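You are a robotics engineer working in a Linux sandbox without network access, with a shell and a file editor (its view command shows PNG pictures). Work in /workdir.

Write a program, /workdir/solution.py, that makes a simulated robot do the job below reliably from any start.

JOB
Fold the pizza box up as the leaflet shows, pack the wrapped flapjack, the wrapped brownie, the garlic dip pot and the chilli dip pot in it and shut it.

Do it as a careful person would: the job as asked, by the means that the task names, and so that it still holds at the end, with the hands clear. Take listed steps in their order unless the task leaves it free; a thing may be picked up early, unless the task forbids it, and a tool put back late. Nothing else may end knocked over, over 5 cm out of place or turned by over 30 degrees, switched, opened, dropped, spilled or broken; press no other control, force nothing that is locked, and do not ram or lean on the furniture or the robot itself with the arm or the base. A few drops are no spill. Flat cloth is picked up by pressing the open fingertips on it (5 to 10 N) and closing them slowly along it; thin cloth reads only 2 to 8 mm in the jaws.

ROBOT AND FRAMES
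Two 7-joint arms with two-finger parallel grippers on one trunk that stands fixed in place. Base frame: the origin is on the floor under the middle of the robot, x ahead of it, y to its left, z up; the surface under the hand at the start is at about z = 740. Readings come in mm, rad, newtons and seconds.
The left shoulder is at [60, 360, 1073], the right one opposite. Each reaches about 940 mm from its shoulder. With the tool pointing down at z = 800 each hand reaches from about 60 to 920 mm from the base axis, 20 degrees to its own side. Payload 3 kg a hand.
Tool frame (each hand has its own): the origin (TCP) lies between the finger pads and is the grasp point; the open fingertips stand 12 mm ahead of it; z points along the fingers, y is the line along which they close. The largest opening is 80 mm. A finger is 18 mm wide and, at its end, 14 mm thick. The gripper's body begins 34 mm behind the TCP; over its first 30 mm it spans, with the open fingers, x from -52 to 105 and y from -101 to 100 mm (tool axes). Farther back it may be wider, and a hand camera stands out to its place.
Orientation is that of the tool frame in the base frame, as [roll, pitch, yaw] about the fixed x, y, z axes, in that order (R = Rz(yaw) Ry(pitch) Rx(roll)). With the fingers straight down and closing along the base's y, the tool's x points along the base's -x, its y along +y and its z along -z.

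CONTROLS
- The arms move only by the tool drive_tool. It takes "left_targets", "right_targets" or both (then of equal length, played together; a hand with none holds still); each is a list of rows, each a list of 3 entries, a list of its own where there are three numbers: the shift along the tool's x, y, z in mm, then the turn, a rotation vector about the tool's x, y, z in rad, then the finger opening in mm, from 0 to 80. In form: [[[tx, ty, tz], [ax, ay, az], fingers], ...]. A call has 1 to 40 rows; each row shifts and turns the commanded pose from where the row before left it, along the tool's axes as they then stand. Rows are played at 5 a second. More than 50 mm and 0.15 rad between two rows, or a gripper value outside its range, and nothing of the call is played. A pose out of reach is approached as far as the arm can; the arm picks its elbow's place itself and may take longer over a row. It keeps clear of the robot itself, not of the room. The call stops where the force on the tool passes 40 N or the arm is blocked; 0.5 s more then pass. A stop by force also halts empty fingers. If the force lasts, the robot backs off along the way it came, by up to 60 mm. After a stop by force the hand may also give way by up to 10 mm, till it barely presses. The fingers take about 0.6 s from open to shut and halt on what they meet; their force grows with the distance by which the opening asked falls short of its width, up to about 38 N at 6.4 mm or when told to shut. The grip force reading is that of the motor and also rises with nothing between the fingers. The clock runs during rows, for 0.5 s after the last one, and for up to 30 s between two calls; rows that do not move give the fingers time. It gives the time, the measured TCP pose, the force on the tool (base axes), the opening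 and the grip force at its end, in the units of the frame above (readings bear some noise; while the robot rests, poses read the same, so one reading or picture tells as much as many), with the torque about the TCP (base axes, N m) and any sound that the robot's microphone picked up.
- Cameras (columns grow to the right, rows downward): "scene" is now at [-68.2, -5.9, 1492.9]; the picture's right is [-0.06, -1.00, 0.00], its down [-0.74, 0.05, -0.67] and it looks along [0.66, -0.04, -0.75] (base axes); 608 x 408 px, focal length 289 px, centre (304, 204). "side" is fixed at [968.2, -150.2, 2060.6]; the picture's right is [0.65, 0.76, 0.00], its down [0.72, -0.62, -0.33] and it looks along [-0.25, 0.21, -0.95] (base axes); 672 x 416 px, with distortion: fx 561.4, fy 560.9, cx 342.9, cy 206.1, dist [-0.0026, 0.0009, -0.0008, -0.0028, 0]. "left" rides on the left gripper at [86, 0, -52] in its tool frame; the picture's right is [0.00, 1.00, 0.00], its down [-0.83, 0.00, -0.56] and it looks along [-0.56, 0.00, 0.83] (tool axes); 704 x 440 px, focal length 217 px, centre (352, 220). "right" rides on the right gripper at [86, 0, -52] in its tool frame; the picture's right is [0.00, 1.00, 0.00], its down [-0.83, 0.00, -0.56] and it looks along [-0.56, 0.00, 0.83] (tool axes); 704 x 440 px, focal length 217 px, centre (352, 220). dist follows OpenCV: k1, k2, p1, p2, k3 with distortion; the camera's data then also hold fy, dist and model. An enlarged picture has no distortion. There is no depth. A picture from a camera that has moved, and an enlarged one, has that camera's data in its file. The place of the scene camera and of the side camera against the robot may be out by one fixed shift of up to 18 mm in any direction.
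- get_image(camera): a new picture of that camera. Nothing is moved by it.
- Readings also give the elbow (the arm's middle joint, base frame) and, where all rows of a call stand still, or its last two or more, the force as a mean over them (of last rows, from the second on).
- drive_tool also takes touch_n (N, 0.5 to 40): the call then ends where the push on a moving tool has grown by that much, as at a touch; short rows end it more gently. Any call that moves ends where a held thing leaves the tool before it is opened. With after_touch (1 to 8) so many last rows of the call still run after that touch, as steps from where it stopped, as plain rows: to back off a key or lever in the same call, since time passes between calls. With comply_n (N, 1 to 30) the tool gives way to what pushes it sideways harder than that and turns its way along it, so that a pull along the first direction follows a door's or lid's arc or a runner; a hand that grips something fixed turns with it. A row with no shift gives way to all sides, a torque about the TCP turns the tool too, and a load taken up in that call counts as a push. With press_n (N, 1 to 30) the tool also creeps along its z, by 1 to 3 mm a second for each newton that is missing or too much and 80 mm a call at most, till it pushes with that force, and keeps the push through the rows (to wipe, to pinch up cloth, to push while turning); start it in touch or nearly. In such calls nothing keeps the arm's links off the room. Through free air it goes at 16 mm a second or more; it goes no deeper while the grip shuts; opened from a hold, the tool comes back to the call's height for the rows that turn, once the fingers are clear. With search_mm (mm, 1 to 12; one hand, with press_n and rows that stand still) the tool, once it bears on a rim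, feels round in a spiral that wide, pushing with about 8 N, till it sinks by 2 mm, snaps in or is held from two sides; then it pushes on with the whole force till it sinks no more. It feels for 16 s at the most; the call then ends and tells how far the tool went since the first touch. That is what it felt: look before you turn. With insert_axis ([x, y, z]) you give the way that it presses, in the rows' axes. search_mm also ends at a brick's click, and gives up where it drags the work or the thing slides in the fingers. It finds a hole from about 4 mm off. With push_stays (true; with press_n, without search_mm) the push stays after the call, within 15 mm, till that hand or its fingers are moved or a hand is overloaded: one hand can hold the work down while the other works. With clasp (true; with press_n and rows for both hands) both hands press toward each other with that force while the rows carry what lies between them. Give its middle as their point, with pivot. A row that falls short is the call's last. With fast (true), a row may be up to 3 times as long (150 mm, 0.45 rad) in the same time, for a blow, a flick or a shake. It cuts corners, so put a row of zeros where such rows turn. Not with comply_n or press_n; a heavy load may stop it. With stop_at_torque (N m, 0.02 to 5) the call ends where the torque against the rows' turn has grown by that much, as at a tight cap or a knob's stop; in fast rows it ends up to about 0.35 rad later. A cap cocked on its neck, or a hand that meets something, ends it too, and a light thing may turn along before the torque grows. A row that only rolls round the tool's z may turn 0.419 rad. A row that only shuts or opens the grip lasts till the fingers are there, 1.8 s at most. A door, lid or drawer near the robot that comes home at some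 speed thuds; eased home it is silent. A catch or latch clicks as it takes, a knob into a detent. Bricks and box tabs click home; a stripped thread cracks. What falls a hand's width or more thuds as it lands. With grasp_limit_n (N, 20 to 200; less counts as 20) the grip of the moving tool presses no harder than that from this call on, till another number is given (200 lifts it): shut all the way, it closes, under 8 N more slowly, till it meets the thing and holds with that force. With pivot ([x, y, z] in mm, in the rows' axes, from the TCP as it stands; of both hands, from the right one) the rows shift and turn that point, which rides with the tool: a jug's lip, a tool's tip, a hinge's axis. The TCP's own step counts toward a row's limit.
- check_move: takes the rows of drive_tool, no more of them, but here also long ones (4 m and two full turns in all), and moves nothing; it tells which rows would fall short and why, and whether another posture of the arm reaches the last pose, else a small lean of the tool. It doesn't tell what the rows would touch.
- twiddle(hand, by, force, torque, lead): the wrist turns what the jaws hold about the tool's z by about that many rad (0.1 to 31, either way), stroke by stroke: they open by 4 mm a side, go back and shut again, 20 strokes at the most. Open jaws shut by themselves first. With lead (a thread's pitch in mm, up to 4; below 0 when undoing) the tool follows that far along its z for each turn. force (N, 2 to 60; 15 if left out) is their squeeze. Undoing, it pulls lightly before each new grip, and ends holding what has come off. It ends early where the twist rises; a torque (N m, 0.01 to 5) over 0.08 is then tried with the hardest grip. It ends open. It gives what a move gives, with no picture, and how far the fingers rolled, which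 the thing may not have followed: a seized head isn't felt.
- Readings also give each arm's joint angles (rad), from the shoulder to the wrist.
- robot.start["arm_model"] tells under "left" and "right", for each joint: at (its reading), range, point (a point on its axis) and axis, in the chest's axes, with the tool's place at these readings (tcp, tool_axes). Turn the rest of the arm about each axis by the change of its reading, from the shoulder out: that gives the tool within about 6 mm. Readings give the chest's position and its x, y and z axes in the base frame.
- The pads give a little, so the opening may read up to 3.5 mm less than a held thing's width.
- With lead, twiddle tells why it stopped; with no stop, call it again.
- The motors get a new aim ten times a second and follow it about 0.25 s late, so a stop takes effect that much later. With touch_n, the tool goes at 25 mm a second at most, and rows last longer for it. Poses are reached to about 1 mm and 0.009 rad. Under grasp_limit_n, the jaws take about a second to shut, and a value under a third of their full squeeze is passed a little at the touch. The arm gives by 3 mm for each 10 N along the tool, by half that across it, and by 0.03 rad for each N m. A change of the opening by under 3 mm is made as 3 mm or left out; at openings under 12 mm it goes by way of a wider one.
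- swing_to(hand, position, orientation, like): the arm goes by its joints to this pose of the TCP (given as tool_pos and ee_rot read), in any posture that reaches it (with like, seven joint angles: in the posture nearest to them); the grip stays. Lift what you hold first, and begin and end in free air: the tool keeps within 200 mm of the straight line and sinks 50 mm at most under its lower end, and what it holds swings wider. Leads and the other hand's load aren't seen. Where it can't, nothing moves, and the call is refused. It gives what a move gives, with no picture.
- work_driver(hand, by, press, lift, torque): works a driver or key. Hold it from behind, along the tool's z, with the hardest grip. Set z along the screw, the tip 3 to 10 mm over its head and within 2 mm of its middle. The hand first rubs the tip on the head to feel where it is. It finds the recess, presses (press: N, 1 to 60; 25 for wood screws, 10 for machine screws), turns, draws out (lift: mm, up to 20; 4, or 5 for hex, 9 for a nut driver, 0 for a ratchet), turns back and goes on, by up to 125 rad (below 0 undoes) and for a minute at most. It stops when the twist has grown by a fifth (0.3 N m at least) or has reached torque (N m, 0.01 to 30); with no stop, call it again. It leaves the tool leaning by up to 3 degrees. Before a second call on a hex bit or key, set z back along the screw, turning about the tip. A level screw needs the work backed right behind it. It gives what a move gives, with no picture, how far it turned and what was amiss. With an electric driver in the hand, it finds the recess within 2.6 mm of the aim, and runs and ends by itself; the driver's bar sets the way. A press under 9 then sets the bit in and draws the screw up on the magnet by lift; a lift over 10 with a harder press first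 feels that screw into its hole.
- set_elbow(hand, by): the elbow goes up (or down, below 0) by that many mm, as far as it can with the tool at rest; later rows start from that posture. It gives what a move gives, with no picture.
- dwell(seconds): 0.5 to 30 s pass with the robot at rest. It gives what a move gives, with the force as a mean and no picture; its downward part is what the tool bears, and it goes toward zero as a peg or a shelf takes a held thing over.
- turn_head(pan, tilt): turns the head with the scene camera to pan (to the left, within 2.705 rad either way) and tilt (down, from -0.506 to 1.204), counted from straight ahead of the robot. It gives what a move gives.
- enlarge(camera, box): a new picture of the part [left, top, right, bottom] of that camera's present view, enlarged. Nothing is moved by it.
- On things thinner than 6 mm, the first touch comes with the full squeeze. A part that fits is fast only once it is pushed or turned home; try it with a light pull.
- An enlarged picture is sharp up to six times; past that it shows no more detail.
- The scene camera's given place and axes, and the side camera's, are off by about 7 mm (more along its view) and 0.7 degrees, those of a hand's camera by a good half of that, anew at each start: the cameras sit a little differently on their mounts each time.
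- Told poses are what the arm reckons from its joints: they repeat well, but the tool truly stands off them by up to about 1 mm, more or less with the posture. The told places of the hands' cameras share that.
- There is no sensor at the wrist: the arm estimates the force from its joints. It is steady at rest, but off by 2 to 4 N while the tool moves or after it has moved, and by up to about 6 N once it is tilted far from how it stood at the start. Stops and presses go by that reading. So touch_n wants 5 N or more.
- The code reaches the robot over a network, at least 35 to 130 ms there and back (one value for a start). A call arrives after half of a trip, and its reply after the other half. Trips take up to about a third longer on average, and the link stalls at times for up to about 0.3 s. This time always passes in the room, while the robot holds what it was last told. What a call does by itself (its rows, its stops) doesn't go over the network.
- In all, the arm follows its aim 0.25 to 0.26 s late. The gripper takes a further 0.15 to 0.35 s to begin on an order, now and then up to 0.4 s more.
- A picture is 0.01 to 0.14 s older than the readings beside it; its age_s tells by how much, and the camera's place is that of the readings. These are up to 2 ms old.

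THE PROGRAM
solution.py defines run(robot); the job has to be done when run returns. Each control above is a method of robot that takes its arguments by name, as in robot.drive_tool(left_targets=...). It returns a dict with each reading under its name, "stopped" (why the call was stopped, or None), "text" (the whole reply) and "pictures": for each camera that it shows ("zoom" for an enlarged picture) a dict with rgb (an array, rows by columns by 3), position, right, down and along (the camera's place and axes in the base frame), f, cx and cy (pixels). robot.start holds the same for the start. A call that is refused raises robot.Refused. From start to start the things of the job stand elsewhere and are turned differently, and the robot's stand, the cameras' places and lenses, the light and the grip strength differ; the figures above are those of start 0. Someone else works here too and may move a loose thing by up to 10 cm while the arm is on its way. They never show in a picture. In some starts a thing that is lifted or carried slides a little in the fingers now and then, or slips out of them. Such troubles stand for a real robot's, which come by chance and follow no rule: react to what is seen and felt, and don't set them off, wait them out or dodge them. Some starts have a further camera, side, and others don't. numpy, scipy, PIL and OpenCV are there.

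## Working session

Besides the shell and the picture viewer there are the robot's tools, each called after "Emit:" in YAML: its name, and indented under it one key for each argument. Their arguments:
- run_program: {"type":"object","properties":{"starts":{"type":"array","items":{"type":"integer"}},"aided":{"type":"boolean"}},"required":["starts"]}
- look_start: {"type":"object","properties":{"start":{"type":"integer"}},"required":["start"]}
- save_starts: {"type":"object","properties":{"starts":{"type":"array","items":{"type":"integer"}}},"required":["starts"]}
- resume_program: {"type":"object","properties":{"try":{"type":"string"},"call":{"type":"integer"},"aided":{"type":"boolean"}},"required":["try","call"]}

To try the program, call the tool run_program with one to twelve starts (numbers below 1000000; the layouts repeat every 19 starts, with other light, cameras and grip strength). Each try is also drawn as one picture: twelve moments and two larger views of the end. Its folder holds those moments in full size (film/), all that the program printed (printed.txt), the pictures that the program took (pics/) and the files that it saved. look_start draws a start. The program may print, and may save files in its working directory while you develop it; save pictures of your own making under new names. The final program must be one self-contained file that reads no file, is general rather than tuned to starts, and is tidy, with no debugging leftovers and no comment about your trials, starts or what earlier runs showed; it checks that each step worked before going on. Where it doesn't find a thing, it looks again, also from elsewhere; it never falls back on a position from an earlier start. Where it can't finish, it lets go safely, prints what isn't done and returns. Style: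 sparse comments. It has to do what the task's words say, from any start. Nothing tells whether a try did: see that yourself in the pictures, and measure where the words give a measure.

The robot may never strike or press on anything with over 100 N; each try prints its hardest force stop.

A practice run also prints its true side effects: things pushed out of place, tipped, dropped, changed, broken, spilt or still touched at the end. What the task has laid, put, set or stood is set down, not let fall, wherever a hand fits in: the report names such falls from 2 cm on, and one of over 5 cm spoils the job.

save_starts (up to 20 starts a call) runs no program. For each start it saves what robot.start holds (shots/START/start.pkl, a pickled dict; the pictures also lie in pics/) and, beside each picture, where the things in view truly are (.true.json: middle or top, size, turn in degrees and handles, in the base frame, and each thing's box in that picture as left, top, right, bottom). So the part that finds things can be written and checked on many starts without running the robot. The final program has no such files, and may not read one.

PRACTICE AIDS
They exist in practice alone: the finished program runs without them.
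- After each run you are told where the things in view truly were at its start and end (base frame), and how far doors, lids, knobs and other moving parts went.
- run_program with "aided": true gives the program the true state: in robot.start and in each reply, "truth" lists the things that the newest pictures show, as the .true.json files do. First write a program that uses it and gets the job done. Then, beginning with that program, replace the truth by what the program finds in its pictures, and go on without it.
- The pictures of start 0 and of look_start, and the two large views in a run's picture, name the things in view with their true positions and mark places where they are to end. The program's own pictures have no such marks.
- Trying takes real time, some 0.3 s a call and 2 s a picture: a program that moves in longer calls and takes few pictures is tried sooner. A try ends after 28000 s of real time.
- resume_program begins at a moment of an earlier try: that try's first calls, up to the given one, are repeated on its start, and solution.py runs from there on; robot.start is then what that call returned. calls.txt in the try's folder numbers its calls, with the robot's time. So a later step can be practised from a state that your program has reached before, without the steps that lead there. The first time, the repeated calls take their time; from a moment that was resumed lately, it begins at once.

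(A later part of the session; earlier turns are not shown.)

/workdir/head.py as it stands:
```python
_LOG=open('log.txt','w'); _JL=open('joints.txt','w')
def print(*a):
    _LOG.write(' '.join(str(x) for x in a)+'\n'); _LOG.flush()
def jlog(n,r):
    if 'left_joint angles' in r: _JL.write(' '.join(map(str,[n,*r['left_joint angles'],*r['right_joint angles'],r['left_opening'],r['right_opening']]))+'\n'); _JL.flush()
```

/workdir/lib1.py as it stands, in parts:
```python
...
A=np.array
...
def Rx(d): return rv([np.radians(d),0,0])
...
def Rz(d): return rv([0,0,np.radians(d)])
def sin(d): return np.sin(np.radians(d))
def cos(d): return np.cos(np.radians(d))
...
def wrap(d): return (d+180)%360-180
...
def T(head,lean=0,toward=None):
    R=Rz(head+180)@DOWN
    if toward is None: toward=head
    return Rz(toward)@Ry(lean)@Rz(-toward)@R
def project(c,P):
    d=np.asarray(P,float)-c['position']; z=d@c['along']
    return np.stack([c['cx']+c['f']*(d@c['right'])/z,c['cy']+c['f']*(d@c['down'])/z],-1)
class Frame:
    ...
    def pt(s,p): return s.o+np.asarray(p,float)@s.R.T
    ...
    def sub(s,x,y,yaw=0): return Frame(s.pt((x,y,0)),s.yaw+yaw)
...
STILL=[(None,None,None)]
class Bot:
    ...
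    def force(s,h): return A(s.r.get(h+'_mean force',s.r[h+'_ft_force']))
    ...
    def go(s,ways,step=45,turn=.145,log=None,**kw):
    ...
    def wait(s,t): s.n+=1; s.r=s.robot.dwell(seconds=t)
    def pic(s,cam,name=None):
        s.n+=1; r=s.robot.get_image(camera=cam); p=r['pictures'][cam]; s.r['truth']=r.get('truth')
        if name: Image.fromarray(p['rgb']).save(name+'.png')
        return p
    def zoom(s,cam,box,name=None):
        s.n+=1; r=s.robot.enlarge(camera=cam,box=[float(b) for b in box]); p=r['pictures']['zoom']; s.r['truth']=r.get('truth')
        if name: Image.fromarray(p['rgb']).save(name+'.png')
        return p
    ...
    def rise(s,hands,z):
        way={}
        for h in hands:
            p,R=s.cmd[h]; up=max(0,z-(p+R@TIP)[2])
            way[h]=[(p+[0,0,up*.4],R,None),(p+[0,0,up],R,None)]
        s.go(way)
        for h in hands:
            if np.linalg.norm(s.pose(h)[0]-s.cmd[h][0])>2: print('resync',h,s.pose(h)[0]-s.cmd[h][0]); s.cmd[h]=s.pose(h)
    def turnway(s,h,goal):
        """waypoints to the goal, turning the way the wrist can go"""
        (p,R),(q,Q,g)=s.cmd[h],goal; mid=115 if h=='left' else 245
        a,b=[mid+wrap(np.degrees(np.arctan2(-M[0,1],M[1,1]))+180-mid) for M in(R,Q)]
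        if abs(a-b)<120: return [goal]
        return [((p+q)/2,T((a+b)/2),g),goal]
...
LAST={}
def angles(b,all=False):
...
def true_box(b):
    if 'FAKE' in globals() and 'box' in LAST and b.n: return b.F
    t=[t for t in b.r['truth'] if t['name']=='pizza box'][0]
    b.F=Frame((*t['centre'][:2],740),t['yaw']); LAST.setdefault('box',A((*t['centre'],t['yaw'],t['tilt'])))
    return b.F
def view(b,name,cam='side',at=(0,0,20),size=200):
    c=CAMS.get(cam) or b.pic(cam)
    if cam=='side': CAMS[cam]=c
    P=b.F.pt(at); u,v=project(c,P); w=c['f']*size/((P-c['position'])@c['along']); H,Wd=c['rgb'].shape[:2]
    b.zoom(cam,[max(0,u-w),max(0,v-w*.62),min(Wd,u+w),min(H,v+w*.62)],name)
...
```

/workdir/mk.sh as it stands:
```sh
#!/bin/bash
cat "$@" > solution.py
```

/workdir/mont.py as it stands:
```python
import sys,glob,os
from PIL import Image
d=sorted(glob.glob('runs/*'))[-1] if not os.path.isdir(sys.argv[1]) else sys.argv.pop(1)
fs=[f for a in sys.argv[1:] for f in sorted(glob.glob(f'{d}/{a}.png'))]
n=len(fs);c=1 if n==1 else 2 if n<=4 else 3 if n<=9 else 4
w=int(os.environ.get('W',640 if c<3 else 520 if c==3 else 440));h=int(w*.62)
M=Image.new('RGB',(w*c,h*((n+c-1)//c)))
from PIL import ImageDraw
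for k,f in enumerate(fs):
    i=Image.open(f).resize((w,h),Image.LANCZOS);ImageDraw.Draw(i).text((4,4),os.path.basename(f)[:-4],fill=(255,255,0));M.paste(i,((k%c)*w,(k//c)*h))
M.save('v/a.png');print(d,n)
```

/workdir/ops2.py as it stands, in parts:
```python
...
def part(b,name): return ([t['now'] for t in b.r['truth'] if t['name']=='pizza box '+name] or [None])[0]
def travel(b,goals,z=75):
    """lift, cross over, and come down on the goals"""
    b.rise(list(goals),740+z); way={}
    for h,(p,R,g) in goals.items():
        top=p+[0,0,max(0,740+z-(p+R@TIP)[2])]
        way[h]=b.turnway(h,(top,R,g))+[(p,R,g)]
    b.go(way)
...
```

Emit:
resume_program:
  try: "039_start7"
  call: 116
  aided: true

```text
start 7: the program ran to its end; ended at 211 s after 7 calls; force stops 0; side effects: pizza box is still touched; picture: runs/040_start7/film.png
truly, at the start (base frame, mm): pizza box middle [605.0, 203.0, 741.0], turned 90.0 degrees; wrapped flapjack middle [553.0, -177.0, 761.0], turned -30.0 degrees; pizza box inside top [603.0, 203.0, 743.0], turned 90.0 degrees; wrapped brownie middle [591.0, -110.0, 763.0], turned -30.0 degrees; garlic dip pot middle [476.0, -226.0, 765.0], turned -30.0 degrees; chilli dip pot middle [549.0, -268.0, 765.0], turned -30.0 degrees; pizza box back wall middle [488.0, 202.0, 741.0], turned to 0.0 degrees (shut 90.0, open 0.0); pizza box left back ear middle [489.0, 91.0, 741.0], turned to 0.0 degrees (shut 90.0, open 0.0); pizza box left side middle [605.0, 92.0, 741.0], turned to 0.0 degrees (shut 90.0, open 0.0); pizza box right back ear middle [489.0, 313.0, 741.0], turned to 0.0 degrees (shut 90.0, open 0.0); pizza box right side middle [604.0, 314.0, 741.0], turned to 0.0 degrees (shut 90.0, open 0.0); pizza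 box lid middle [377.0, 202.0, 741.0], turned to 0.0 degrees (shut 90.0, open 0.0); pizza box left lid wing middle [375.0, 100.0, 741.0], turned to 0.0 degrees (shut 90.0, open 0.0); pizza box front wall middle [721.0, 203.0, 741.0], turned to -0.0 degrees (shut 90.0, open 0.0); pizza box right lid wing middle [374.0, 304.0, 741.0], turned to 0.0 degrees (shut 90.0, open 0.0); pizza box left front ear middle [722.0, 92.0, 741.0], turned to 0.0 degrees (shut 90.0, open 0.0)
truly, at the end (base frame, mm): pizza box middle [522.0, 172.0, 741.0], turned 15.0 degrees; wrapped flapjack middle [553.0, -177.0, 761.0], turned -30.0 degrees; pizza box inside top [522.0, 174.0, 743.0], turned 15.0 degrees; wrapped brownie middle [591.0, -110.0, 763.0], turned -30.0 degrees; garlic dip pot middle [476.0, -226.0, 765.0], turned -30.0 degrees; chilli dip pot middle [549.0, -268.0, 765.0], turned -30.0 degrees; pizza box right back ear middle [566.0, 278.0, 761.0], turned to 93.8 degrees (shut 90.0, open 0.0); pizza box back wall middle [493.0, 285.0, 741.0], turned to 0.0 degrees (shut 90.0, open 0.0); pizza box right side middle [610.0, 195.0, 761.0], turned to 90.7 degrees (shut 90.0, open 0.0); pizza box left back ear middle [432.0, 243.0, 761.0], turned to 95.2 degrees (shut 90.0, open 0.0); pizza box left side middle [434.0, 149.0, 761.0], turned to 90.5 degrees (shut 90.0, open 0.0); pizza box wall top middle [546.0, 82.0, 782.0], turned to 70.0 degrees (shut 90.0, open 0.0); pizza box left front ear middle [481.0, 65.0, 761.0], turned to 89.5 degrees (shut 90.0, open 0.0); pizza box front wall middle [547.0, 79.0, 761.0], turned to 89.6 degrees (shut 90.0, open 0.0); pizza box inner wall middle [545.0, 85.0, 764.0], turned to 107.6 degrees (shut 90.0, open 0.0); pizza box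 right front ear middle [611.0, 99.0, 761.0], turned to 89.5 degrees (shut 90.0, open 0.0)
truly, parts that move: pizza box back wall turns from 90 (shut) to 0 (open) degrees: 0 at the start, 0 to 0 on the way, 0 at the end; pizza box left back ear turns from 90 (shut) to 0 (open) degrees: 0 at the start, 0 to 95.2 on the way, 95.2 at the end; pizza box left side turns from 90 (shut) to 0 (open) degrees: 0 at the start, 0 to 92 on the way, 90.5 at the end; pizza box right back ear turns from 90 (shut) to 0 (open) degrees: 0 at the start, 0 to 93.8 on the way, 93.8 at the end; pizza box right side turns from 90 (shut) to 0 (open) degrees: 0 at the start, 0 to 91.8 on the way, 90.7 at the end; pizza box lid turns from 90 (shut) to 0 (open) degrees: 0 at the start, 0 to 0 on the way, 0 at the end; pizza box left lid wing turns from 90 (shut) to 0 (open) degrees: 0 at the start, 0 to 0 on the way, 0 at the end; pizza box front wall turns from 90 (shut) to 0 (open) degrees: -0 at the start, -0 to 91.6 on the way, 89.6 at the end
```

```bash
cd /workdir && ./L2 300
```

```text
[1 204.4] pinch r [-47.8 -93. 13.9] F[0.8 3.2 9.2] o9 Lfe=89.9 In=110.1 Fw=90.5 Rbe=93.8 Top=70.0 Rs=90.7 Lbe=95.2 Ls=90.6 Rfe=89.9
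42.0
[2 205.6] roll 4 r [-47.7 -92.6 13.8] F[1.6 3.4 10.8] o9 
42.2
[3 206.7] level r [-47.7 -93.1 13.6] F[1. 2.6 9.3] o9 In=107.8 Top=72.5
[4 208.7] open r [-47.7 -93.2 13.7] F[1.2 -0.9 0.9] o30 Fw=89.6 Top=70.0
[5 210.8] off r [-48.6 -186.6 128.1] F[0.8 -0.4 0.1] o30 
(522.0, 172.0, 741.0, 15.0, 0) Rbe=93.8 Bw=0.0 Rs=90.7 Lbe=95.2 Ls=90.5 Top=70.0 Lfe=89.5 Fw=89.6 In=107.6 Rfe=89.5
```

```bash
cd /workdir && tail -3 runs/040_start7/calls.txt; cat >> lib1.py <<'EOF'
def near(b,name,cam,at,size):
    c=b.pic(cam); P=b.F.pt(at); u,v=project(c,P); w=c['f']*size/((P-c['position'])@c['along']); H,Wd=c['rgb'].shape[:2]
    b.zoom(cam,[max(0,u-w),max(0,v-w*.62),min(Wd,u+w),min(H,v+w*.62)],name)
EOF
cat > e8.py <<'EOF'
def run(robot):
    b=Bot(robot); true_box(b); h='right'; E=b.F.sub(-48,-96.5,-90)
    P=lambda x,z,lean=0,g=0:E((x,0,z),T(-90,lean,0),g)
    b.go({h:[P(160,130,0,30)]})
    L=b.F((-48,10,60),T(90,18),80)
    travel(b,{'left':L},60); near(b,'v0','left',(-48,-90,15),60)
    b.go({'left':[b.F((-20,90,70),T(90,18),80)]})
    b.go({h:[P(-3.4,60)]})
    for z in (43,41,39,37,35,33): 
        b.go({h:[P(-3.4,z)]+STILL*2},step=5,log=f'down {z}')
        if b.force(h)[2]>22: break
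    print(b.r['text'][-600:]); print([k for k in b.r])
    b.go({h:[P(-3.4,60),P(160,130)]},log='off')
    b.go({'left':[L]}); near(b,'v1','left',(-48,-90,15),60); print(angles(b,True))
EOF
./mk.sh head.py lib1.py ops2.py ops3.py e8.py
```

```text
121 210.8 s drive_tool
122 210.8 s get_image
123 210.9 s enlarge
```

Emit:
resume_program:
  try: "040_start7"
  call: 121
  aided: true

```text
start 7: the program ran to its end; ended at 230 s after 17 calls; force stops 0; side effects: none; picture: runs/041_start7/film.png
truly, at the start (base frame, mm): pizza box middle [605.0, 203.0, 741.0], turned 90.0 degrees; wrapped flapjack middle [553.0, -177.0, 761.0], turned -30.0 degrees; pizza box inside top [603.0, 203.0, 743.0], turned 90.0 degrees; wrapped brownie middle [591.0, -110.0, 763.0], turned -30.0 degrees; garlic dip pot middle [476.0, -226.0, 765.0], turned -30.0 degrees; chilli dip pot middle [549.0, -268.0, 765.0], turned -30.0 degrees; pizza box back wall middle [488.0, 202.0, 741.0], turned to 0.0 degrees (shut 90.0, open 0.0); pizza box left back ear middle [489.0, 91.0, 741.0], turned to 0.0 degrees (shut 90.0, open 0.0); pizza box left side middle [605.0, 92.0, 741.0], turned to 0.0 degrees (shut 90.0, open 0.0); pizza box right back ear middle [489.0, 313.0, 741.0], turned to 0.0 degrees (shut 90.0, open 0.0); pizza box right side middle [604.0, 314.0, 741.0], turned to 0.0 degrees (shut 90.0, open 0.0); pizza box lid middle [377.0, 202.0, 741.0], turned to 0.0 degrees (shut 90.0, open 0.0); pizza box left lid wing middle [375.0, 100.0, 741.0], turned to 0.0 degrees (shut 90.0, open 0.0); pizza box front wall middle [721.0, 203.0, 741.0], turned to -0.0 degrees (shut 90.0, open 0.0); pizza box right lid wing middle [374.0, 304.0, 741.0], turned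 to 0.0 degrees (shut 90.0, open 0.0); pizza box left front ear middle [722.0, 92.0, 741.0], turned to 0.0 degrees (shut 90.0, open 0.0)
truly, at the end (base frame, mm): pizza box middle [521.0, 172.0, 742.0], turned 15.0 degrees; wrapped flapjack middle [553.0, -177.0, 761.0], turned -30.0 degrees; pizza box inside top [521.0, 174.0, 743.0], turned 15.0 degrees; wrapped brownie middle [591.0, -110.0, 763.0], turned -30.0 degrees; garlic dip pot middle [476.0, -226.0, 765.0], turned -30.0 degrees; chilli dip pot middle [549.0, -268.0, 765.0], turned -30.0 degrees; pizza box left side middle [433.0, 149.0, 761.0], turned to 90.5 degrees (shut 90.0, open 0.0); pizza box left back ear middle [431.0, 243.0, 761.0], turned to 95.2 degrees (shut 90.0, open 0.0); pizza box left front ear middle [479.0, 67.0, 761.0], turned to 94.4 degrees (shut 90.0, open 0.0); pizza box inner wall middle [546.0, 76.0, 782.0], turned to 62.0 degrees (shut 90.0, open 0.0); pizza box back wall middle [492.0, 284.0, 742.0], turned to -0.0 degrees (shut 90.0, open 0.0); pizza box front wall middle [548.0, 67.0, 757.0], turned to 52.5 degrees (shut 90.0, open 0.0); pizza box wall top middle [551.0, 57.0, 776.0], turned to 55.7 degrees (shut 90.0, open 0.0); pizza box right side middle [609.0, 195.0, 761.0], turned to 90.6 degrees (shut 90.0, open 0.0); pizza box right back ear middle [565.0, 278.0, 761.0], turned to 93.8 degrees (shut 90.0, open 0.0); pizza box right front ear middle [609.0, 100.0, 761.0], turned to 94.0 degrees (shut 90.0, open 0.0)
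truly, parts that move: pizza box back wall turns from 90 (shut) to 0 (open) degrees: 0 at the start, 0 to 0 on the way, -0 at the end; pizza box left back ear turns from 90 (shut) to 0 (open) degrees: 0 at the start, 0 to 95.2 on the way, 95.2 at the end; pizza box left side turns from 90 (shut) to 0 (open) degrees: 0 at the start, 0 to 90.6 on the way, 90.5 at the end; pizza box right back ear turns from 90 (shut) to 0 (open) degrees: 0 at the start, 0 to 93.8 on the way, 93.8 at the end; pizza box right side turns from 90 (shut) to 0 (open) degrees: 0 at the start, 0 to 90.8 on the way, 90.6 at the end; pizza box lid turns from 90 (shut) to 0 (open) degrees: 0 at the start, 0 to 0 on the way, 0 at the end; pizza box left lid wing turns from 90 (shut) to 0 (open) degrees: 0 at the start, 0 to 0 on the way, 0 at the end; pizza box front wall turns from 90 (shut) to 0 (open) degrees: -0 at the start, -0 to 90.5 on the way, 52.5 at the end
```

```bash
cd /workdir && ./L2 400;  python3 mont.py 'v*'
```

```text
[8 220.9] down 43 r [-48. -93.5 42.5] F[0.9 -1. 1.8] o0 Lfe=89.0 In=65.0 Top=58.8 Fw=51.7 Lbe=95.2 Rbe=93.8 Ls=90.5 Rfe=89.2 Rs=90.6
[9 222.0] down 41 r [-47.9 -93.1 41.5] F[-0.1 -1.8 4.1] o0 
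[10 223.2] down 39 r [-47.8 -92.8 41.3] F[-1. -2.4 7.4] o0 Lfe=90.1 In=65.8 Rfe=90.2
[11 224.3] down 37 r [-47.8 -92.3 41.2] F[-2.5 -3.6 10.9] o0 Lfe=92.6 In=68.1 Top=56.8 Fw=52.8 Rfe=92.7
[12 225.5] down 35 r [-47.7 -92. 41. ] F[-3.3 -2.7 13.3] o0 Lfe=94.8 In=68.8 Rfe=95.0
[13 226.6] down 33 r [-47.4 -91.7 40.7] F[-5. -3.6 17.5] o0 Lfe=97.4 Top=55.8 Fw=54.0 Rfe=97.5
112, 0.129, -1.347]
left_elbow: [215.0, 429.2, 1352.0]
right_tool_pos: [499.9, 71.2, 792.7]
right_ee_rot: [3.142, 0.0, -2.883]
right_ft_force: [-3.8, -4.4, 17.5]
right_mean force: [-3.86, -4.72, 17.54]
right_ft_torque: [0.37, 0.27, -0.17]
right_opening: 0.0
right_finger_force: 31.7
right_joint angles: [0.641, 0.635, 0.133, 1.944, -0.147, 0.572, 0.613]
right_elbow: [256.8, -200.0, 1279.1]
right joints allow a turn about the tool's z of: [2.094, -4.712]
chest position: [-0.7, 0.1, 1073.1]
chest axes: [[1.0, 0.0, 0.0004], [0.0, 1.0, 0.0001], [-0.0004, -0.0001, 1.0]]
head pan, tilt: [0.066, 0.871]
['stopped', 'text', 't', 'left_tool_pos', 'left_ee_rot', 'left_ft_force', 'left_mean force', 'left_ft_torque', 'left_opening', 'left_finger_force', 'left_joint angles', 'left_elbow', 'right_tool_pos', 'right_ee_rot', 'right_ft_force', 'right_mean force', 'right_ft_torque', 'right_opening', 'right_finger_force', 'right_joint angles', 'right_elbow', "right joints allow a turn about the tool's z of",
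[14 228.2] off r [-48.8 -255.8 130.1] F[-0.2 -1.2 -0.3] o0 In=62.0
(521.0, 172.0, 742.0, 15.0, 0) Ls=90.5 Lbe=95.2 Lfe=94.4 In=62.0 Bw=-0.0 Fw=52.5 Top=55.7 Rs=90.6 Rbe=93.8 Rfe=94.0
runs/041_start7 2
```

View /workdir/v/a.png

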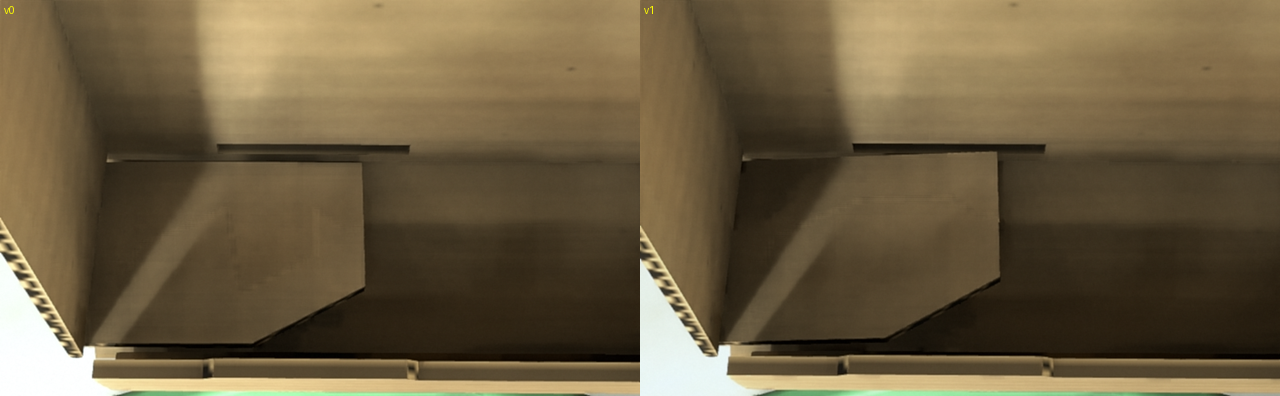

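```bash
cd /workdir && cat > e8.py <<'EOF'
def run(robot):
    b=Bot(robot); true_box(b); h='right'; E=b.F.sub(-48,-96.5,-90)
    P=lambda x,z,lean=0,g=0:E((x,0,z),T(-90,lean,0),g,(0,0,4))
    b.rise(['left'],800); b.go({'left':[b.F((30,220,100),T(90,18),80)]})
    for lean in (4,8,12,16,20):
        b.go({h:[P(-3.4,21.5-lean*.08,-lean)]+STILL*2},log=f'roll {lean}'); print(b.r['right_finger_force'],b.r['right_opening'],b.r['right_ft_torque'])
        if part(b,'wall top')>84: break
    b.go({h:[P(-3.4,20,-lean,30)]+STILL},log='open')
    b.go({h:[P(-3.4,60,0,30),P(90,130,0,30)]},log='off'); b.wait(3); print(angles(b,True))
EOF
./mk.sh head.py lib1.py ops2.py ops3.py e8.py
```

```text
(no output)
```

Emit:
resume_program:
  try: "040_start7"
  call: 117
  aided: true

```text
start 7: the program ran to its end; ended at 221 s after 10 calls; force stops 0; side effects: none; picture: runs/042_start7/film.png
truly, at the start (base frame, mm): pizza box middle [605.0, 203.0, 741.0], turned 90.0 degrees; wrapped flapjack middle [553.0, -177.0, 761.0], turned -30.0 degrees; pizza box inside top [603.0, 203.0, 743.0], turned 90.0 degrees; wrapped brownie middle [591.0, -110.0, 763.0], turned -30.0 degrees; garlic dip pot middle [476.0, -226.0, 765.0], turned -30.0 degrees; chilli dip pot middle [549.0, -268.0, 765.0], turned -30.0 degrees; pizza box back wall middle [488.0, 202.0, 741.0], turned to 0.0 degrees (shut 90.0, open 0.0); pizza box left back ear middle [489.0, 91.0, 741.0], turned to 0.0 degrees (shut 90.0, open 0.0); pizza box left side middle [605.0, 92.0, 741.0], turned to 0.0 degrees (shut 90.0, open 0.0); pizza box right back ear middle [489.0, 313.0, 741.0], turned to 0.0 degrees (shut 90.0, open 0.0); pizza box right side middle [604.0, 314.0, 741.0],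 turned to 0.0 degrees (shut 90.0, open 0.0); pizza box lid middle [377.0, 202.0, 741.0], turned to 0.0 degrees (shut 90.0, open 0.0); pizza box left lid wing middle [375.0, 100.0, 741.0], turned to 0.0 degrees (shut 90.0, open 0.0); pizza box front wall middle [721.0, 203.0, 741.0], turned to -0.0 degrees (shut 90.0, open 0.0); pizza box right lid wing middle [374.0, 304.0, 741.0], turned to 0.0 degrees (shut 90.0, open 0.0); pizza box left front ear middle [722.0, 92.0, 741.0], turned to 0.0 degrees (shut 90.0, open 0.0)
truly, at the end (base frame, mm): pizza box middle [520.0, 175.0, 742.0], turned 15.0 degrees; wrapped flapjack middle [553.0, -177.0, 761.0], turned -30.0 degrees; pizza box inside top [519.0, 177.0, 743.0], turned 15.0 degrees; wrapped brownie middle [591.0, -110.0, 763.0], turned -30.0 degrees; garlic dip pot middle [476.0, -226.0, 765.0], turned -30.0 degrees; chilli dip pot middle [549.0, -268.0, 765.0], turned -30.0 degrees; pizza box lid middle [460.0, 395.0, 741.0], turned to 0.0 degrees (shut 90.0, open 0.0); pizza box right lid wing middle [558.0, 424.0, 742.0], turned to 0.0 degrees (shut 90.0, open 0.0); pizza box wall top middle [545.0, 85.0, 781.0], turned to 80.3 degrees (shut 90.0, open 0.0); pizza box front wall middle [545.0, 82.0, 761.0], turned to 89.3 degrees (shut 90.0, open 0.0); pizza box back wall middle [489.0, 288.0, 742.0], turned to -0.0 degrees (shut 90.0, open 0.0); pizza box inner wall middle [544.0, 89.0, 763.0], turned to 98.5 degrees (shut 90.0, open 0.0); pizza box right back ear middle [562.0, 282.0, 760.0], turned to 93.8 degrees (shut 90.0, open 0.0); pizza box lid flap middle [432.0, 498.0, 742.0], turned to 0.0 degrees (shut 90.0, open 0.0); pizza box left lid wing middle [361.0, 370.0, 742.0], turned to 0.0 degrees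 (shut 90.0, open 0.0); pizza box left back ear middle [429.0, 245.0, 761.0], turned to 95.2 degrees (shut 90.0, open 0.0)
truly, parts that move: pizza box back wall turns from 90 (shut) to 0 (open) degrees: 0 at the start, 0 to 0 on the way, -0 at the end; pizza box left back ear turns from 90 (shut) to 0 (open) degrees: 0 at the start, 0 to 95.2 on the way, 95.2 at the end; pizza box left side turns from 90 (shut) to 0 (open) degrees: 0 at the start, 0 to 90.7 on the way, 90.7 at the end; pizza box right back ear turns from 90 (shut) to 0 (open) degrees: 0 at the start, 0 to 93.8 on the way, 93.8 at the end; pizza box right side turns from 90 (shut) to 0 (open) degrees: 0 at the start, 0 to 90.8 on the way, 90.7 at the end; pizza box lid turns from 90 (shut) to 0 (open) degrees: 0 at the start, 0 to 0 on the way, 0 at the end; pizza box left lid wing turns from 90 (shut) to 0 (open) degrees: 0 at the start, 0 to 0 on the way, 0 at the end; pizza box front wall turns from 90 (shut) to 0 (open) degrees: -0 at the start, -0 to 90.7 on the way, 89.3 at the end
```

```bash
cd /workdir && ./L2 400
```

```text
[3 208.6] roll 4 r [-47.4 -93.1 13.6] F[-0.6 -3.2 12.7] o9 Lfe=89.9 In=107.5 Fw=90.6 Top=72.8 Ls=90.6 Rbe=93.8
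41.6 9.4 [0.64, 0.48, -0.18]
[4 209.8] roll 8 r [-47.4 -93.2 13.4] F[-0.1 -2.2 11.4] o10 In=102.7 Top=77.8
41.5 10.1 [0.88, -0.03, -0.34]
[5 210.9] roll 12 r [-47.3 -93.7 13. ] F[-0.1 -4.4 12.8] o12 ['heard: click, click'] (521.0, 174.0, 741.0, 15.0, 0) In=100.7 Top=79.9
42.0 11.5 [0.93, 0.81, 0.04]
[6 212.1] roll 16 r [-47.3 -94.1 12.9] F[-1.1 -4.5 13.1] o13 
42.1 12.9 [0.99, 0.37, 0.01]
[7 213.2] roll 20 r [-47.2 -94.9 12.5] F[-1.7 -4. 14.3] o14 In=99.9 Top=80.7
42.2 14.3 [1.17, 0.3, -0.12]
[8 215.5] open r [-48. -94.7 11.5] F[-1.3 -1.4 10.2] o30 Fw=89.3 In=98.5
[9 217.3] off r [-48.9 -185.9 117.3] F[-0.2 -0.3 0.8] o30 
(520.0, 175.0, 742.0, 15.0, 0) Lid=0.0 Rw=0.0 Top=80.3 Lfe=89.5 Fw=89.3 Bw=-0.0 In=98.5 Rbe=93.8 Fl=0.0 Lw=0.0
```

```bash
cd /workdir
tail -2 runs/042_start7/calls.txt
cat > ops4.py <<'EOF'
class Panel(Frame):
    """the lid, addressed by the coordinates it has in the flat blank"""
    def __init__(s,F,wall,lid):
        s.R=F.R@Rx(wall+lid); s.o=F.pt(A([0,96.5,1.4])+Rx(wall)@[0,39.1,0])-s.R@[0,135.6,1.4]
def slide(b,h,goal,X=0,head=0):
    """pinch the front wall and slide the box to the goal"""
    F=true_box(b); W=lambda F,g:F((X,-93.1,16),T(head),g)
    travel(b,{h:W(F,40)},80); b.go({h:[W(F,0)]+STILL*2},log='pinch')
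    turn=wrap(goal.yaw-F.yaw); k=int(abs(turn)/8)+2
    b.go({h:[W(Frame(F.o+(goal.o-F.o)*u,F.yaw+turn*u),0) for u in np.linspace(0,1,k)]},step=25,log='carry'); b.F=goal
def backwall(b,h,head=0,top=90):
    F=b.F; c=A([0,96.5,0])
    def W(a,g=0,dz=0): M=Rx(-a); return F(c+M@(A([0,-93.1,16])-c)+[0,0,dz],M@T(head),g)
    b.go({h:[W(a,dz=1.4*sin(a)-1) for a in np.linspace(0,top,13)[1:]]},log='pitch'); b.wait(3); print(angles(b))
    b.go({h:[W(a) for a in np.linspace(top,0,13)[1:]]},log='back')
    b.go({h:[W(0,40)]+STILL},log='open'); b.rise([h],740+90)
def lidframe(b):
    if 'FAKE' in globals(): return Panel(b.F,50,0)
    true_box(b); return Panel(b.F,LAST['Bw'],LAST.get('Lid',0))
def edge(L,X,Y,g,head=0): return L((X,Y,1.4),Rx(-90)@T(head),g)
def wing(b,L,e,h='right',top=160,rho=15,Y=270):
    R=T(-90,rho,90-90*e); at=(0,-40*e,12)
    P=lambda x,z:L((e*(86.5+x),Y,1.4+z),R,80,at)
    E=lambda a,d:P(31.5*cos(a)-8*sin(rho)-d*cos(rho),31.5*sin(a)-8*cos(rho)+d*sin(rho))
    Q=lambda a,r=25:P(r*cos(a)+1.4*sin(a),r*sin(a)-1.4*cos(a))
    b.go({h:b.turnway(h,P(50,70))+[E(0,-8)]},log='near')
    b.go({h:[E(0,0),E(0,3)]+STILL},step=4,log='touch')
    for A0 in((8,16,24),(34,46,58,70)): b.go({h:[E(a,3) for a in A0]},log=f'wing {A0[-1]}')
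    for A0 in((90,105,120),(135,150),(top,)): b.go({h:[Q(a) for a in A0]},log=f'wing {A0[-1]}')
    b.wait(4); print(angles(b))
    b.go({h:[Q(top-25),Q(top-50),Q(top-75,27),P(15,45),P(15,80)]},log='back')
def wings(b,h='left',head=0):
    L=lidframe(b); p,R=b.cmd[h]
    b.go({h:[(p+[0,0,230],R,50)]+b.turnway(h,edge(L,50,400,50,head))})
    for e in (1,-1):
        b.go({h:[edge(L,50*e,370,50,head),edge(L,50*e,305,50,head)]}); b.go({h:[edge(L,50*e,305,0,head)]+STILL},log='pinch')
        wing(b,L,e); view(b,f'v{e+1}',at=(0,150,100),size=220)
        b.go({h:[edge(L,50*e,305,50,head)]+STILL},log='open'); L=lidframe(b)
def flap(b,h='left',head=0,top=112):
    L=lidframe(b); c=A([0,318.3,1.4])
    def W(a,g=0,r=12): M=Rx(a); return L(c+M@[0,r,0],M@Rx(-90)@T(head),g)
    b.go({h:[W(0,50)]}); b.go({h:[W(0)]+STILL},log='pinch')
    b.go({h:[W(a) for a in np.linspace(0,top,15)[1:]]},log='flap'); b.wait(4); print(angles(b))
    b.go({h:[W(a) for a in np.linspace(top,66,7)[1:]]},log='back')
    b.go({h:[W(66,24)]+STILL+[W(66,24,60)]},log='off')
EOF
cat > e9.py <<'EOF'
import os
GOAL=eval(os.environ.get('GOAL','(450,100,-25)')) if 'FAKE' in globals() else (450,100,-25)
HEAD=int(os.environ.get('HEAD','0')) if 'FAKE' in globals() else 0
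def run(robot):
    b=Bot(robot); true_box(b)
    if 'FAKE' in globals():
        b.F=Frame((520,175,740),15); b.go({'left':[b.F((30,220,100),T(90,18),80)],'right':[b.F((-48,-186,120),T(180),30)]})
    b.go({'right':[(A([430,-280,950.]),Rz(-40)@T(240),80)]})
    slide(b,'left',Frame((*GOAL[:2],740),GOAL[2]),head=HEAD); backwall(b,'left',HEAD); print('== back wall',b.n)
    wings(b,head=HEAD); print('== wings',b.n)
    b.go({'right':[(A([430,-280,950.]),T(200),80)]})
    flap(b,head=HEAD); print('== flap',b.n,angles(b,True)); view(b,'v3',at=(0,150,100),size=220)
EOF
./mk.sh head.py lib1.py ops2.py ops3.py ops4.py e9.py; for H in 0 180; do for G in "(450,100,-25)" "(450,100,0)" "(420,60,-45)"; do echo $H $G; HEAD=$H GOAL=$G python3 fake.py 7 | cut -c1-130 | awk 'NR<=5{print} {l=$0} END{print l}'; done; done
```

```text
126 217.3 s drive_tool
127 220.8 s dwell
0 (450,100,-25)
!! call 11 wings:262<run:283 l: err 45 j7 0.00 hh,ha,aa,table [ 95.  91. 134. 174.]
!! call 25 wing:254<wings:265<run:283 r: err 9 j6 0.00 hh,ha,aa,table [ 26.  69. 139.  93.]
!! call 34 run:284 r: err 140 j6 0.00 hh,ha,aa,table [ 81. 158. 212. 132.]
7 time 80 calls 39 low [ 26.  66. 128.  62.] issues 3
7 time 80 calls 39 low [ 26.  66. 128.  62.] issues 3
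0 (450,100,0)
!! call 11 wings:262<run:283 l: err 63 j7 0.00 hh,ha,aa,table [ 84. 101. 120. 174.]
!! call 12 wings:264<run:283 l: err 105 j7 0.00 hh,ha,aa,table [150. 490. 443. 132.]
!! call 13 wings:264<run:283 l: err 103 j7 0.00 hh,ha,aa,table [150. 490. 447. 132.]
!! call 22 wings:266<run:283 l: err 100 j7 0.00 hh,ha,aa,table [ 49. 127. 162. 132.]
!! call 23 wings:264<run:283 l: err 94 j7 0.00 hh,ha,aa,table [ 71. 148. 177. 132.]
7 time 80 calls 39 low [26. 66. 92. 62.] issues 6
0 (420,60,-45)
!! call 11 wings:262<run:283 l: err 24 j7 0.00 hh,ha,aa,table [ 82.  71. 111. 174.]
!! call 25 wing:254<wings:265<run:283 r: err 0 j5 0.05 hh,ha,aa,table [26. 69. 85. 93.]
!! call 34 run:284 r: err 134 j5 0.00 hh,ha,aa,table [ 73. 150. 152. 132.]
7 time 81 calls 39 low [26. 65. 84. 62.] issues 3
7 time 81 calls 39 low [26. 65. 84. 62.] issues 3
180 (450,100,-25)
!! call 25 wing:254<wings:265<run:283 r: err 9 j6 0.00 hh,ha,aa,table [ 26.  68. 107.  93.]
!! call 34 run:284 r: err 140 j6 0.00 hh,ha,aa,table [ 80. 157. 117. 132.]
7 time 80 calls 39 low [ 26.  65. 107.  62.] issues 2
7 time 80 calls 39 low [ 26.  65. 107.  62.] issues 2
180 (450,100,0)
!! call 34 run:284 r: err 142 j6 0.00 hh,ha,aa,table [ 83. 161. 173. 132.]
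7 time 80 calls 39 low [26. 65. 86. 62.] issues 1
7 time 80 calls 39 low [26. 65. 86. 62.] issues 1
180 (420,60,-45)
!! call 25 wing:254<wings:265<run:283 r: err 0 j5 0.05 hh,ha,aa,table [26. 68. 47. 93.]
!! call 34 run:284 r: err 134 j5 0.00 hh,ha,aa,table [ 72. 149.  57. 132.]
7 time 81 calls 39 low [26. 65. 35. 62.] issues 2
7 time 81 calls 39 low [26. 65. 35. 62.] issues 2
```

```bash
cd /workdir && sed -i -e "s/(450,100,-25)')) if 'FAKE' in globals() else (450,100,-25)/(450,100,0)')) if 'FAKE' in globals() else (450,100,0)/; s/'HEAD','0')) if 'FAKE' in globals() else 0/'HEAD','180')) if 'FAKE' in globals() else 180/; s/Rz(-40)@T(240),80/T(250),80/; s/T(200),80/T(270),80/" e9.py && ./mk.sh head.py lib1.py ops2.py ops3.py ops4.py e9.py && python3 fake.py 7
```

```text
7 time 80 calls 39 low [26. 65. 86. 62.] issues 0
```

Emit:
resume_program:
  try: "042_start7"
  call: 126
  aided: true

```text
start 7: the program ran to its end; ended at 302 s after 46 calls; force stops 0; side effects: none; picture: runs/043_start7/film.png
truly, at the start (base frame, mm): pizza box middle [605.0, 203.0, 741.0], turned 90.0 degrees; wrapped flapjack middle [553.0, -177.0, 761.0], turned -30.0 degrees; pizza box inside top [603.0, 203.0, 743.0], turned 90.0 degrees; wrapped brownie middle [591.0, -110.0, 763.0], turned -30.0 degrees; garlic dip pot middle [476.0, -226.0, 765.0], turned -30.0 degrees; chilli dip pot middle [549.0, -268.0, 765.0], turned -30.0 degrees; pizza box back wall middle [488.0, 202.0, 741.0], turned to 0.0 degrees (shut 90.0, open 0.0); pizza box left back ear middle [489.0, 91.0, 741.0], turned to 0.0 degrees (shut 90.0, open 0.0); pizza box left side middle [605.0, 92.0, 741.0], turned to 0.0 degrees (shut 90.0, open 0.0); pizza box right back ear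 middle [489.0, 313.0, 741.0], turned to 0.0 degrees (shut 90.0, open 0.0); pizza box right side middle [604.0, 314.0, 741.0], turned to 0.0 degrees (shut 90.0, open 0.0); pizza box lid middle [377.0, 202.0, 741.0], turned to 0.0 degrees (shut 90.0, open 0.0); pizza box left lid wing middle [375.0, 100.0, 741.0], turned to 0.0 degrees (shut 90.0, open 0.0); pizza box front wall middle [721.0, 203.0, 741.0], turned to -0.0 degrees (shut 90.0, open 0.0); pizza box right lid wing middle [374.0, 304.0, 741.0], turned to 0.0 degrees (shut 90.0, open 0.0); pizza box left front ear middle [722.0, 92.0, 741.0], turned to 0.0 degrees (shut 90.0, open 0.0)
truly, at the end (base frame, mm): pizza box middle [454.0, 101.0, 741.0], turned 1.0 degrees; wrapped flapjack middle [553.0, -177.0, 761.0], turned -30.0 degrees; pizza box inside top [454.0, 102.0, 743.0], turned 1.0 degrees; wrapped brownie middle [591.0, -110.0, 763.0], turned -30.0 degrees; garlic dip pot middle [476.0, -226.0, 765.0], turned -30.0 degrees; chilli dip pot middle [549.0, -268.0, 765.0], turned -30.0 degrees; pizza box lid flap middle [448.0, 385.0, 873.0], turned to 63.6 degrees (shut 90.0, open 0.0); pizza box lid middle [450.0, 308.0, 810.0], turned to -1.1 degrees (shut 90.0, open 0.0); pizza box left lid wing middle [362.0, 301.0, 824.0], turned to 87.9 degrees (shut 90.0, open 0.0); pizza box right lid wing middle [539.0, 305.0, 824.0], turned to 79.9 degrees (shut 90.0, open 0.0); pizza box back wall middle [452.0, 214.0, 752.0], turned to 32.4 degrees (shut 90.0, open 0.0); small flame crown middle [515.0, -410.0, 757.0], turned -90.0 degrees; pizza box left back ear middle [383.0, 191.0, 761.0], turned to 94.4 degrees (shut 90.0, open 0.0); green board middle [552.0, -178.0, 745.0], turned -30.0 degrees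; pizza box right back ear middle [521.0, 194.0, 761.0], turned to 93.1 degrees (shut 90.0, open 0.0); burner cap middle [595.0, -410.0, 748.0], turned -90.0 degrees
truly, parts that move: pizza box back wall turns from 90 (shut) to 0 (open) degrees: 0 at the start, 0 to 87.4 on the way, 32.4 at the end; pizza box left back ear turns from 90 (shut) to 0 (open) degrees: 0 at the start, 0 to 95.2 on the way, 94.4 at the end; pizza box left side turns from 90 (shut) to 0 (open) degrees: 0 at the start, 0 to 90.7 on the way, 90.7 at the end; pizza box right back ear turns from 90 (shut) to 0 (open) degrees: 0 at the start, 0 to 93.8 on the way, 93.1 at the end; pizza box right side turns from 90 (shut) to 0 (open) degrees: 0 at the start, 0 to 90.9 on the way, 90.8 at the end; pizza box lid turns from 90 (shut) to 0 (open) degrees: 0 at the start, -2.5 to 2.7 on the way, -1.1 at the end; pizza box left lid wing turns from 90 (shut) to 0 (open) degrees: 0 at the start, 0 to 152.7 on the way, 87.9 at the end; pizza box front wall turns from 90 (shut) to 0 (open) degrees: -0 at the start, -0 to 90.7 on the way, 89.3 at the end
```

```bash
cd /workdir && ./L2 260;  python3 mont.py 'v*'
```

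```text
[4 226.2] pinch l [-0.4 -93.2 16.2] F[0. -0. -0.8] o9 In=100.0 Fw=89.5 Top=80.5 Lfe=89.5 Ls=90.7 Rs=90.9 Lbe=95.2 Rbe=93.8
[5 228.1] carry l [-111.6 -143.6 16.1] F[1.2 -0.7 -0.1] o9 (450.0, 101.0, 742.0, 0.0, 0)
[6 231.0] pitch l [-0.5 112.8 192.3] F[3.9 -2.3 6.4] o9 (450.0, 202.0, 838.0, 0.0, 87) Fw=90.6 Bw=87.3 Lbe=94.4 Rbe=93.1
[8 237.5] back l [0.4 -93.8 18.3] F[0.3 0. 2.8] o9 (450.0, 100.0, 742.0, 0.0, 0) In=100.8 Fw=89.6 Top=79.8 Bw=33.2
[9 238.9] open l [-0.5 -92.9 15.5] F[1.3 0.2 1.1] o40 In=99.3
== back wall 10
[13 246.7] pinch l [48.2 271.5 115.1] F[0.9 -2.3 -1. ] o3 Lid=-1.2 Bw=34.0
[14 250.6] near r [86. 241.4 95.2] F[1.4 0.3 1.1] o80 
[15 251.9] touch r [76.5 239.9 98.2] F[1.8 -0.7 0.9] o80 
[16 253.1] wing 24 r [74.4 232.7 106.5] F[6.4 2.5 -4.2] o80 (445.0, 98.0, 743.0, -1.0, 1) Rw=12.2 Lid=-2.3
[17 254.4] wing 70 r [58.3 222.7 123. ] F[8.5 -0.5 -2.1] o80 (444.0, 100.0, 742.0, -1.0, 0) Rw=62.9 Bw=35.0
[18 255.6] wing 120 r [42.1 222.5 124.9] F[8.2 -2.3 2.3] o80 Rw=97.2 Lid=-0.7 Bw=33.2
[19 256.6] wing 150 r [31.8 227.1 119.4] F[4.7 -4.7 4.2] o80 Rw=125.5 Lid=1.8 Bw=31.0
[20 257.3] wing 160 r [29.5 230. 116.2] F[3.9 -5.7 6.7] o80 (447.0, 101.0, 743.0, 0.0, 1) Rw=137.1 Lid=2.7
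Rw=139.9
[22 263.4] back r [64.1 192.1 169.7] F[1.2 -0.2 -0.2] o80 (449.0, 100.0, 742.0, 0.0, 0) Rw=79.9 Lid=0.3 Bw=32.7
[25 265.2] open l [48.4 271.5 115.4] F[2. -0.7 -1.9] o50 Lid=-0.5
[27 268.6] pinch l [-51.9 272.5 112.1] F[2.6 -0.3 -1.3] o3 
[28 270.4] near r [-83.3 243.2 93.9] F[1. -1.5 0.6] o80 
[29 271.7] touch r [-75.6 242.6 95. ] F[-3.4 0.1 1.1] o80 (453.0, 101.0, 742.0, 1.0, 0)
[30 272.9] wing 24 r [-74.2 236.2 103.4] F[-5.5 3.9 -2.8] o80 (457.0, 99.0, 744.0, 1.0, 1) Lw=11.9 Fl=0.8 Lid=-2.1
[31 274.2] wing 70 r [-56.6 226.9 120.5] F[-6.1 -1.4 1.3] o80 (459.0, 103.0, 742.0, 1.0, 0) Lw=65.8 Bw=34.3
[32 275.4] wing 120 r [-39.4 226.8 121.5] F[-5.5 -3.1 3.8] o80 Lw=106.5 Lid=-0.8 Bw=32.9
[33 276.3] wing 150 r [-27.4 231. 115. ] F[-5.1 -3.2 4.1] o80 Lw=142.1 Lid=0.0
[34 277.1] wing 160 r [-25.4 233. 112.3] F[-3.3 -3.9 4.7] o80 (457.0, 103.0, 742.0, 1.0, 0) Lw=151.5 Bw=32.1
Lw=152.7
[36 283.2] back r [-61.5 195.5 169.3] F[3.2 0.1 0.4] o80 (452.0, 101.0, 741.0, 1.0, 0) Lw=87.9
[38 284.7] open l [-51.6 272.6 112.5] F[2.8 -1.9 -2.4] o50 
== wings 38
[41 290.4] pinch l [-1.8 294.6 125.4] F[1.3 -2. -1.1] o3 
[42 293.7] flap l [-1.7 275.6 126.1] F[1.1 1.2 0.4] o3 (458.0, 102.0, 741.0, 2.0, 0) Fl=111.9 Bw=31.4
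[44 300.0] back l [-2.1 283. 131.5] F[0.9 -0.9 -0.5] o3 (454.0, 100.0, 742.0, 1.0, 1) Fl=66.7 Lid=-1.0 Bw=32.4
[45 301.6] off l [-1.7 276.1 178.9] F[1.6 0.5 -0.2] o24 Fl=63.6
== flap 45 (454.0, 101.0, 741.0, 1.0, 0) Fl=63.6 Lid=-1.1 Lw=87.9 Rw=79.9 Bw=32.4 Lbe=94.4 Rbe=93.1
runs/043_start7 3
```

View /workdir/v/a.png

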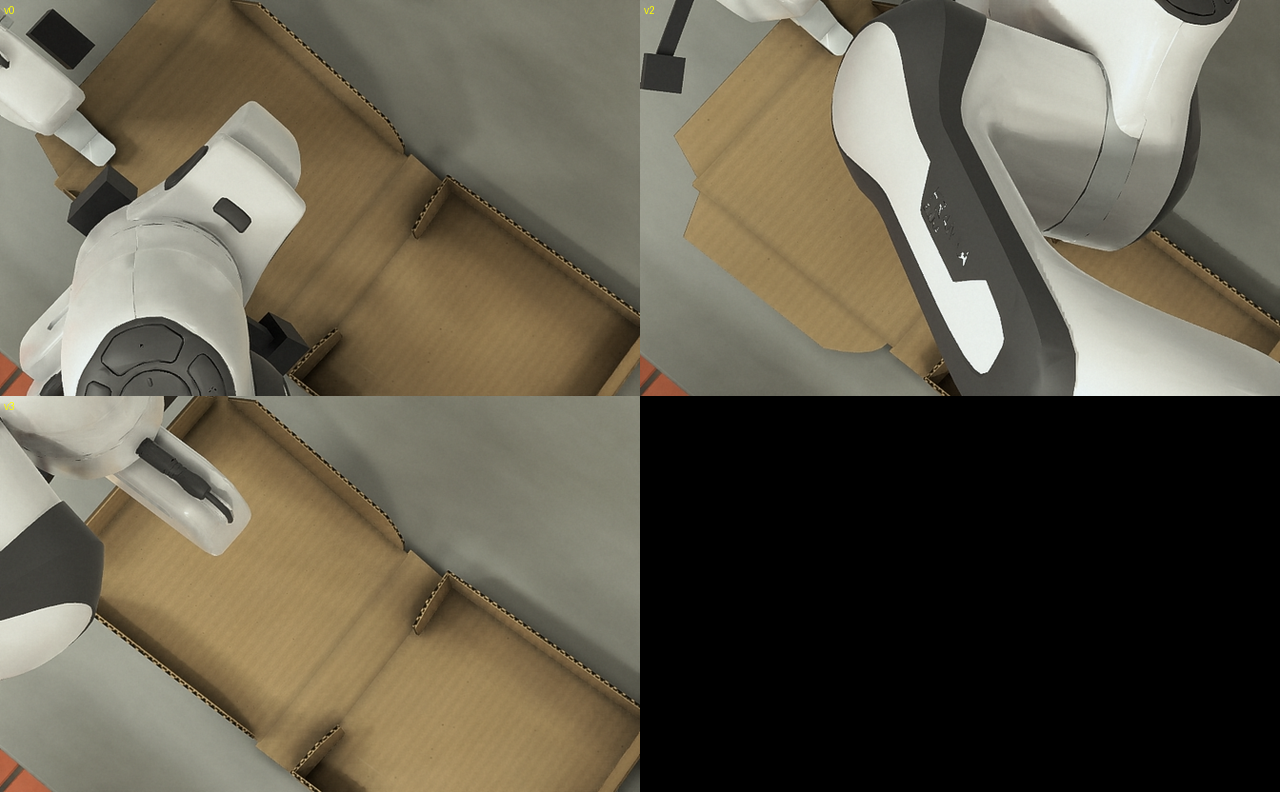

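```bash
cd /workdir
tail -1 runs/043_start7/calls.txt
cat > lay.py <<'EOF'
import numpy as np, itertools
from scipy.optimize import differential_evolution as de
def rect(x,y,t,l,w):
    c,s=np.cos(t),np.sin(t); return np.array([[x+c*a-s*b,y+s*a+c*b] for a,b in((l/2,w/2),(-l/2,w/2),(-l/2,-w/2),(l/2,-w/2))])
def pd(p,R):
    c=R.mean(0);u=R[0]-R[1];v=R[0]-R[3];l,w=np.linalg.norm(u),np.linalg.norm(v)
    q=np.abs([(p-c)@u/l,(p-c)@v/w])-[l/2,w/2]; return np.linalg.norm(np.maximum(q,0))+min(q.max(),0)
def rr(P,Q):
    best=-1e9
    for R in(P,Q):
        for d in(R[0]-R[1],R[0]-R[3]):
            d=d/np.linalg.norm(d);a,b=P@d,Q@d;best=max(best,a.min()-b.max(),b.min()-a.max())
    return best
def dist(a,b):
    if a.ndim==1 and b.ndim==1: return np.linalg.norm(a-b)-53
    if a.ndim==1: return pd(a,b)-26.5
    if b.ndim==1: return pd(b,a)-26.5
    return rr(a,b)
def score(v,t0,t1):
    th=[t0,t1,v[8],v[9]];S=[];m=[]
    for i,(l,w) in enumerate(((100,42),(75,46),(53,53),(53,53))):
        x,y=v[2*i:2*i+2];o=rect(x,y,th[i],l,w) if i<2 else np.array([x,y]);B=o if i<2 else rect(x,y,0,53,53)
        m+=[82-np.abs(B[:,0]).max(),B[:,1].min()+81,88-B[:,1].max()]+[dist(o,p) for p in S]
        for s in(1,-1):
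            n=np.array([-np.sin(th[i]),np.cos(th[i])])*s
            F=rect(*(np.array([x,y])+n*(w/2+11.5)),th[i],20,23);G=rect(*(np.array([x,y])+n*(w/2+10.5)),th[i],19,21)
            m+=[90.1-np.abs(F[:,0]).max(),F[:,1].min()+88.3,91.9-F[:,1].max()]+[dist(G,p) for p in S]
        S.append(o)
    return -min(m)
for t0,t1 in itertools.product((0,np.pi/2),repeat=2):
    r=min((de(score,[(-60,60)]*8+[(-1.6,1.6)]*2,args=(t0,t1),seed=k,maxiter=130,popsize=8,tol=1e-3,polish=False) for k in range(2)),key=lambda r:r.fun)
    print(np.degrees([t0,t1]),round(-r.fun,1),r.x[:8].round(),np.degrees(r.x[8:]).round(),flush=True)
EOF
timeout 550 python3 lay.py
```

```text
172 301.6 s enlarge
[0. 0.] 3.7 [ 28.  40.  38. -38. -52.  40. -44. -36.] [-29.  35.]
[ 0. 90.] 3.7 [ 28.  36.  40. -28. -52.  27. -35. -43.] [-15.  47.]
[90.  0.] 5.2 [ 34.  33. -39.  39.  31. -49. -44. -34.] [86. 38.]
[90. 90.] 5.3 [-32.  33.  38. -36. -36. -49.  39.  42.] [ 60. -50.]
```

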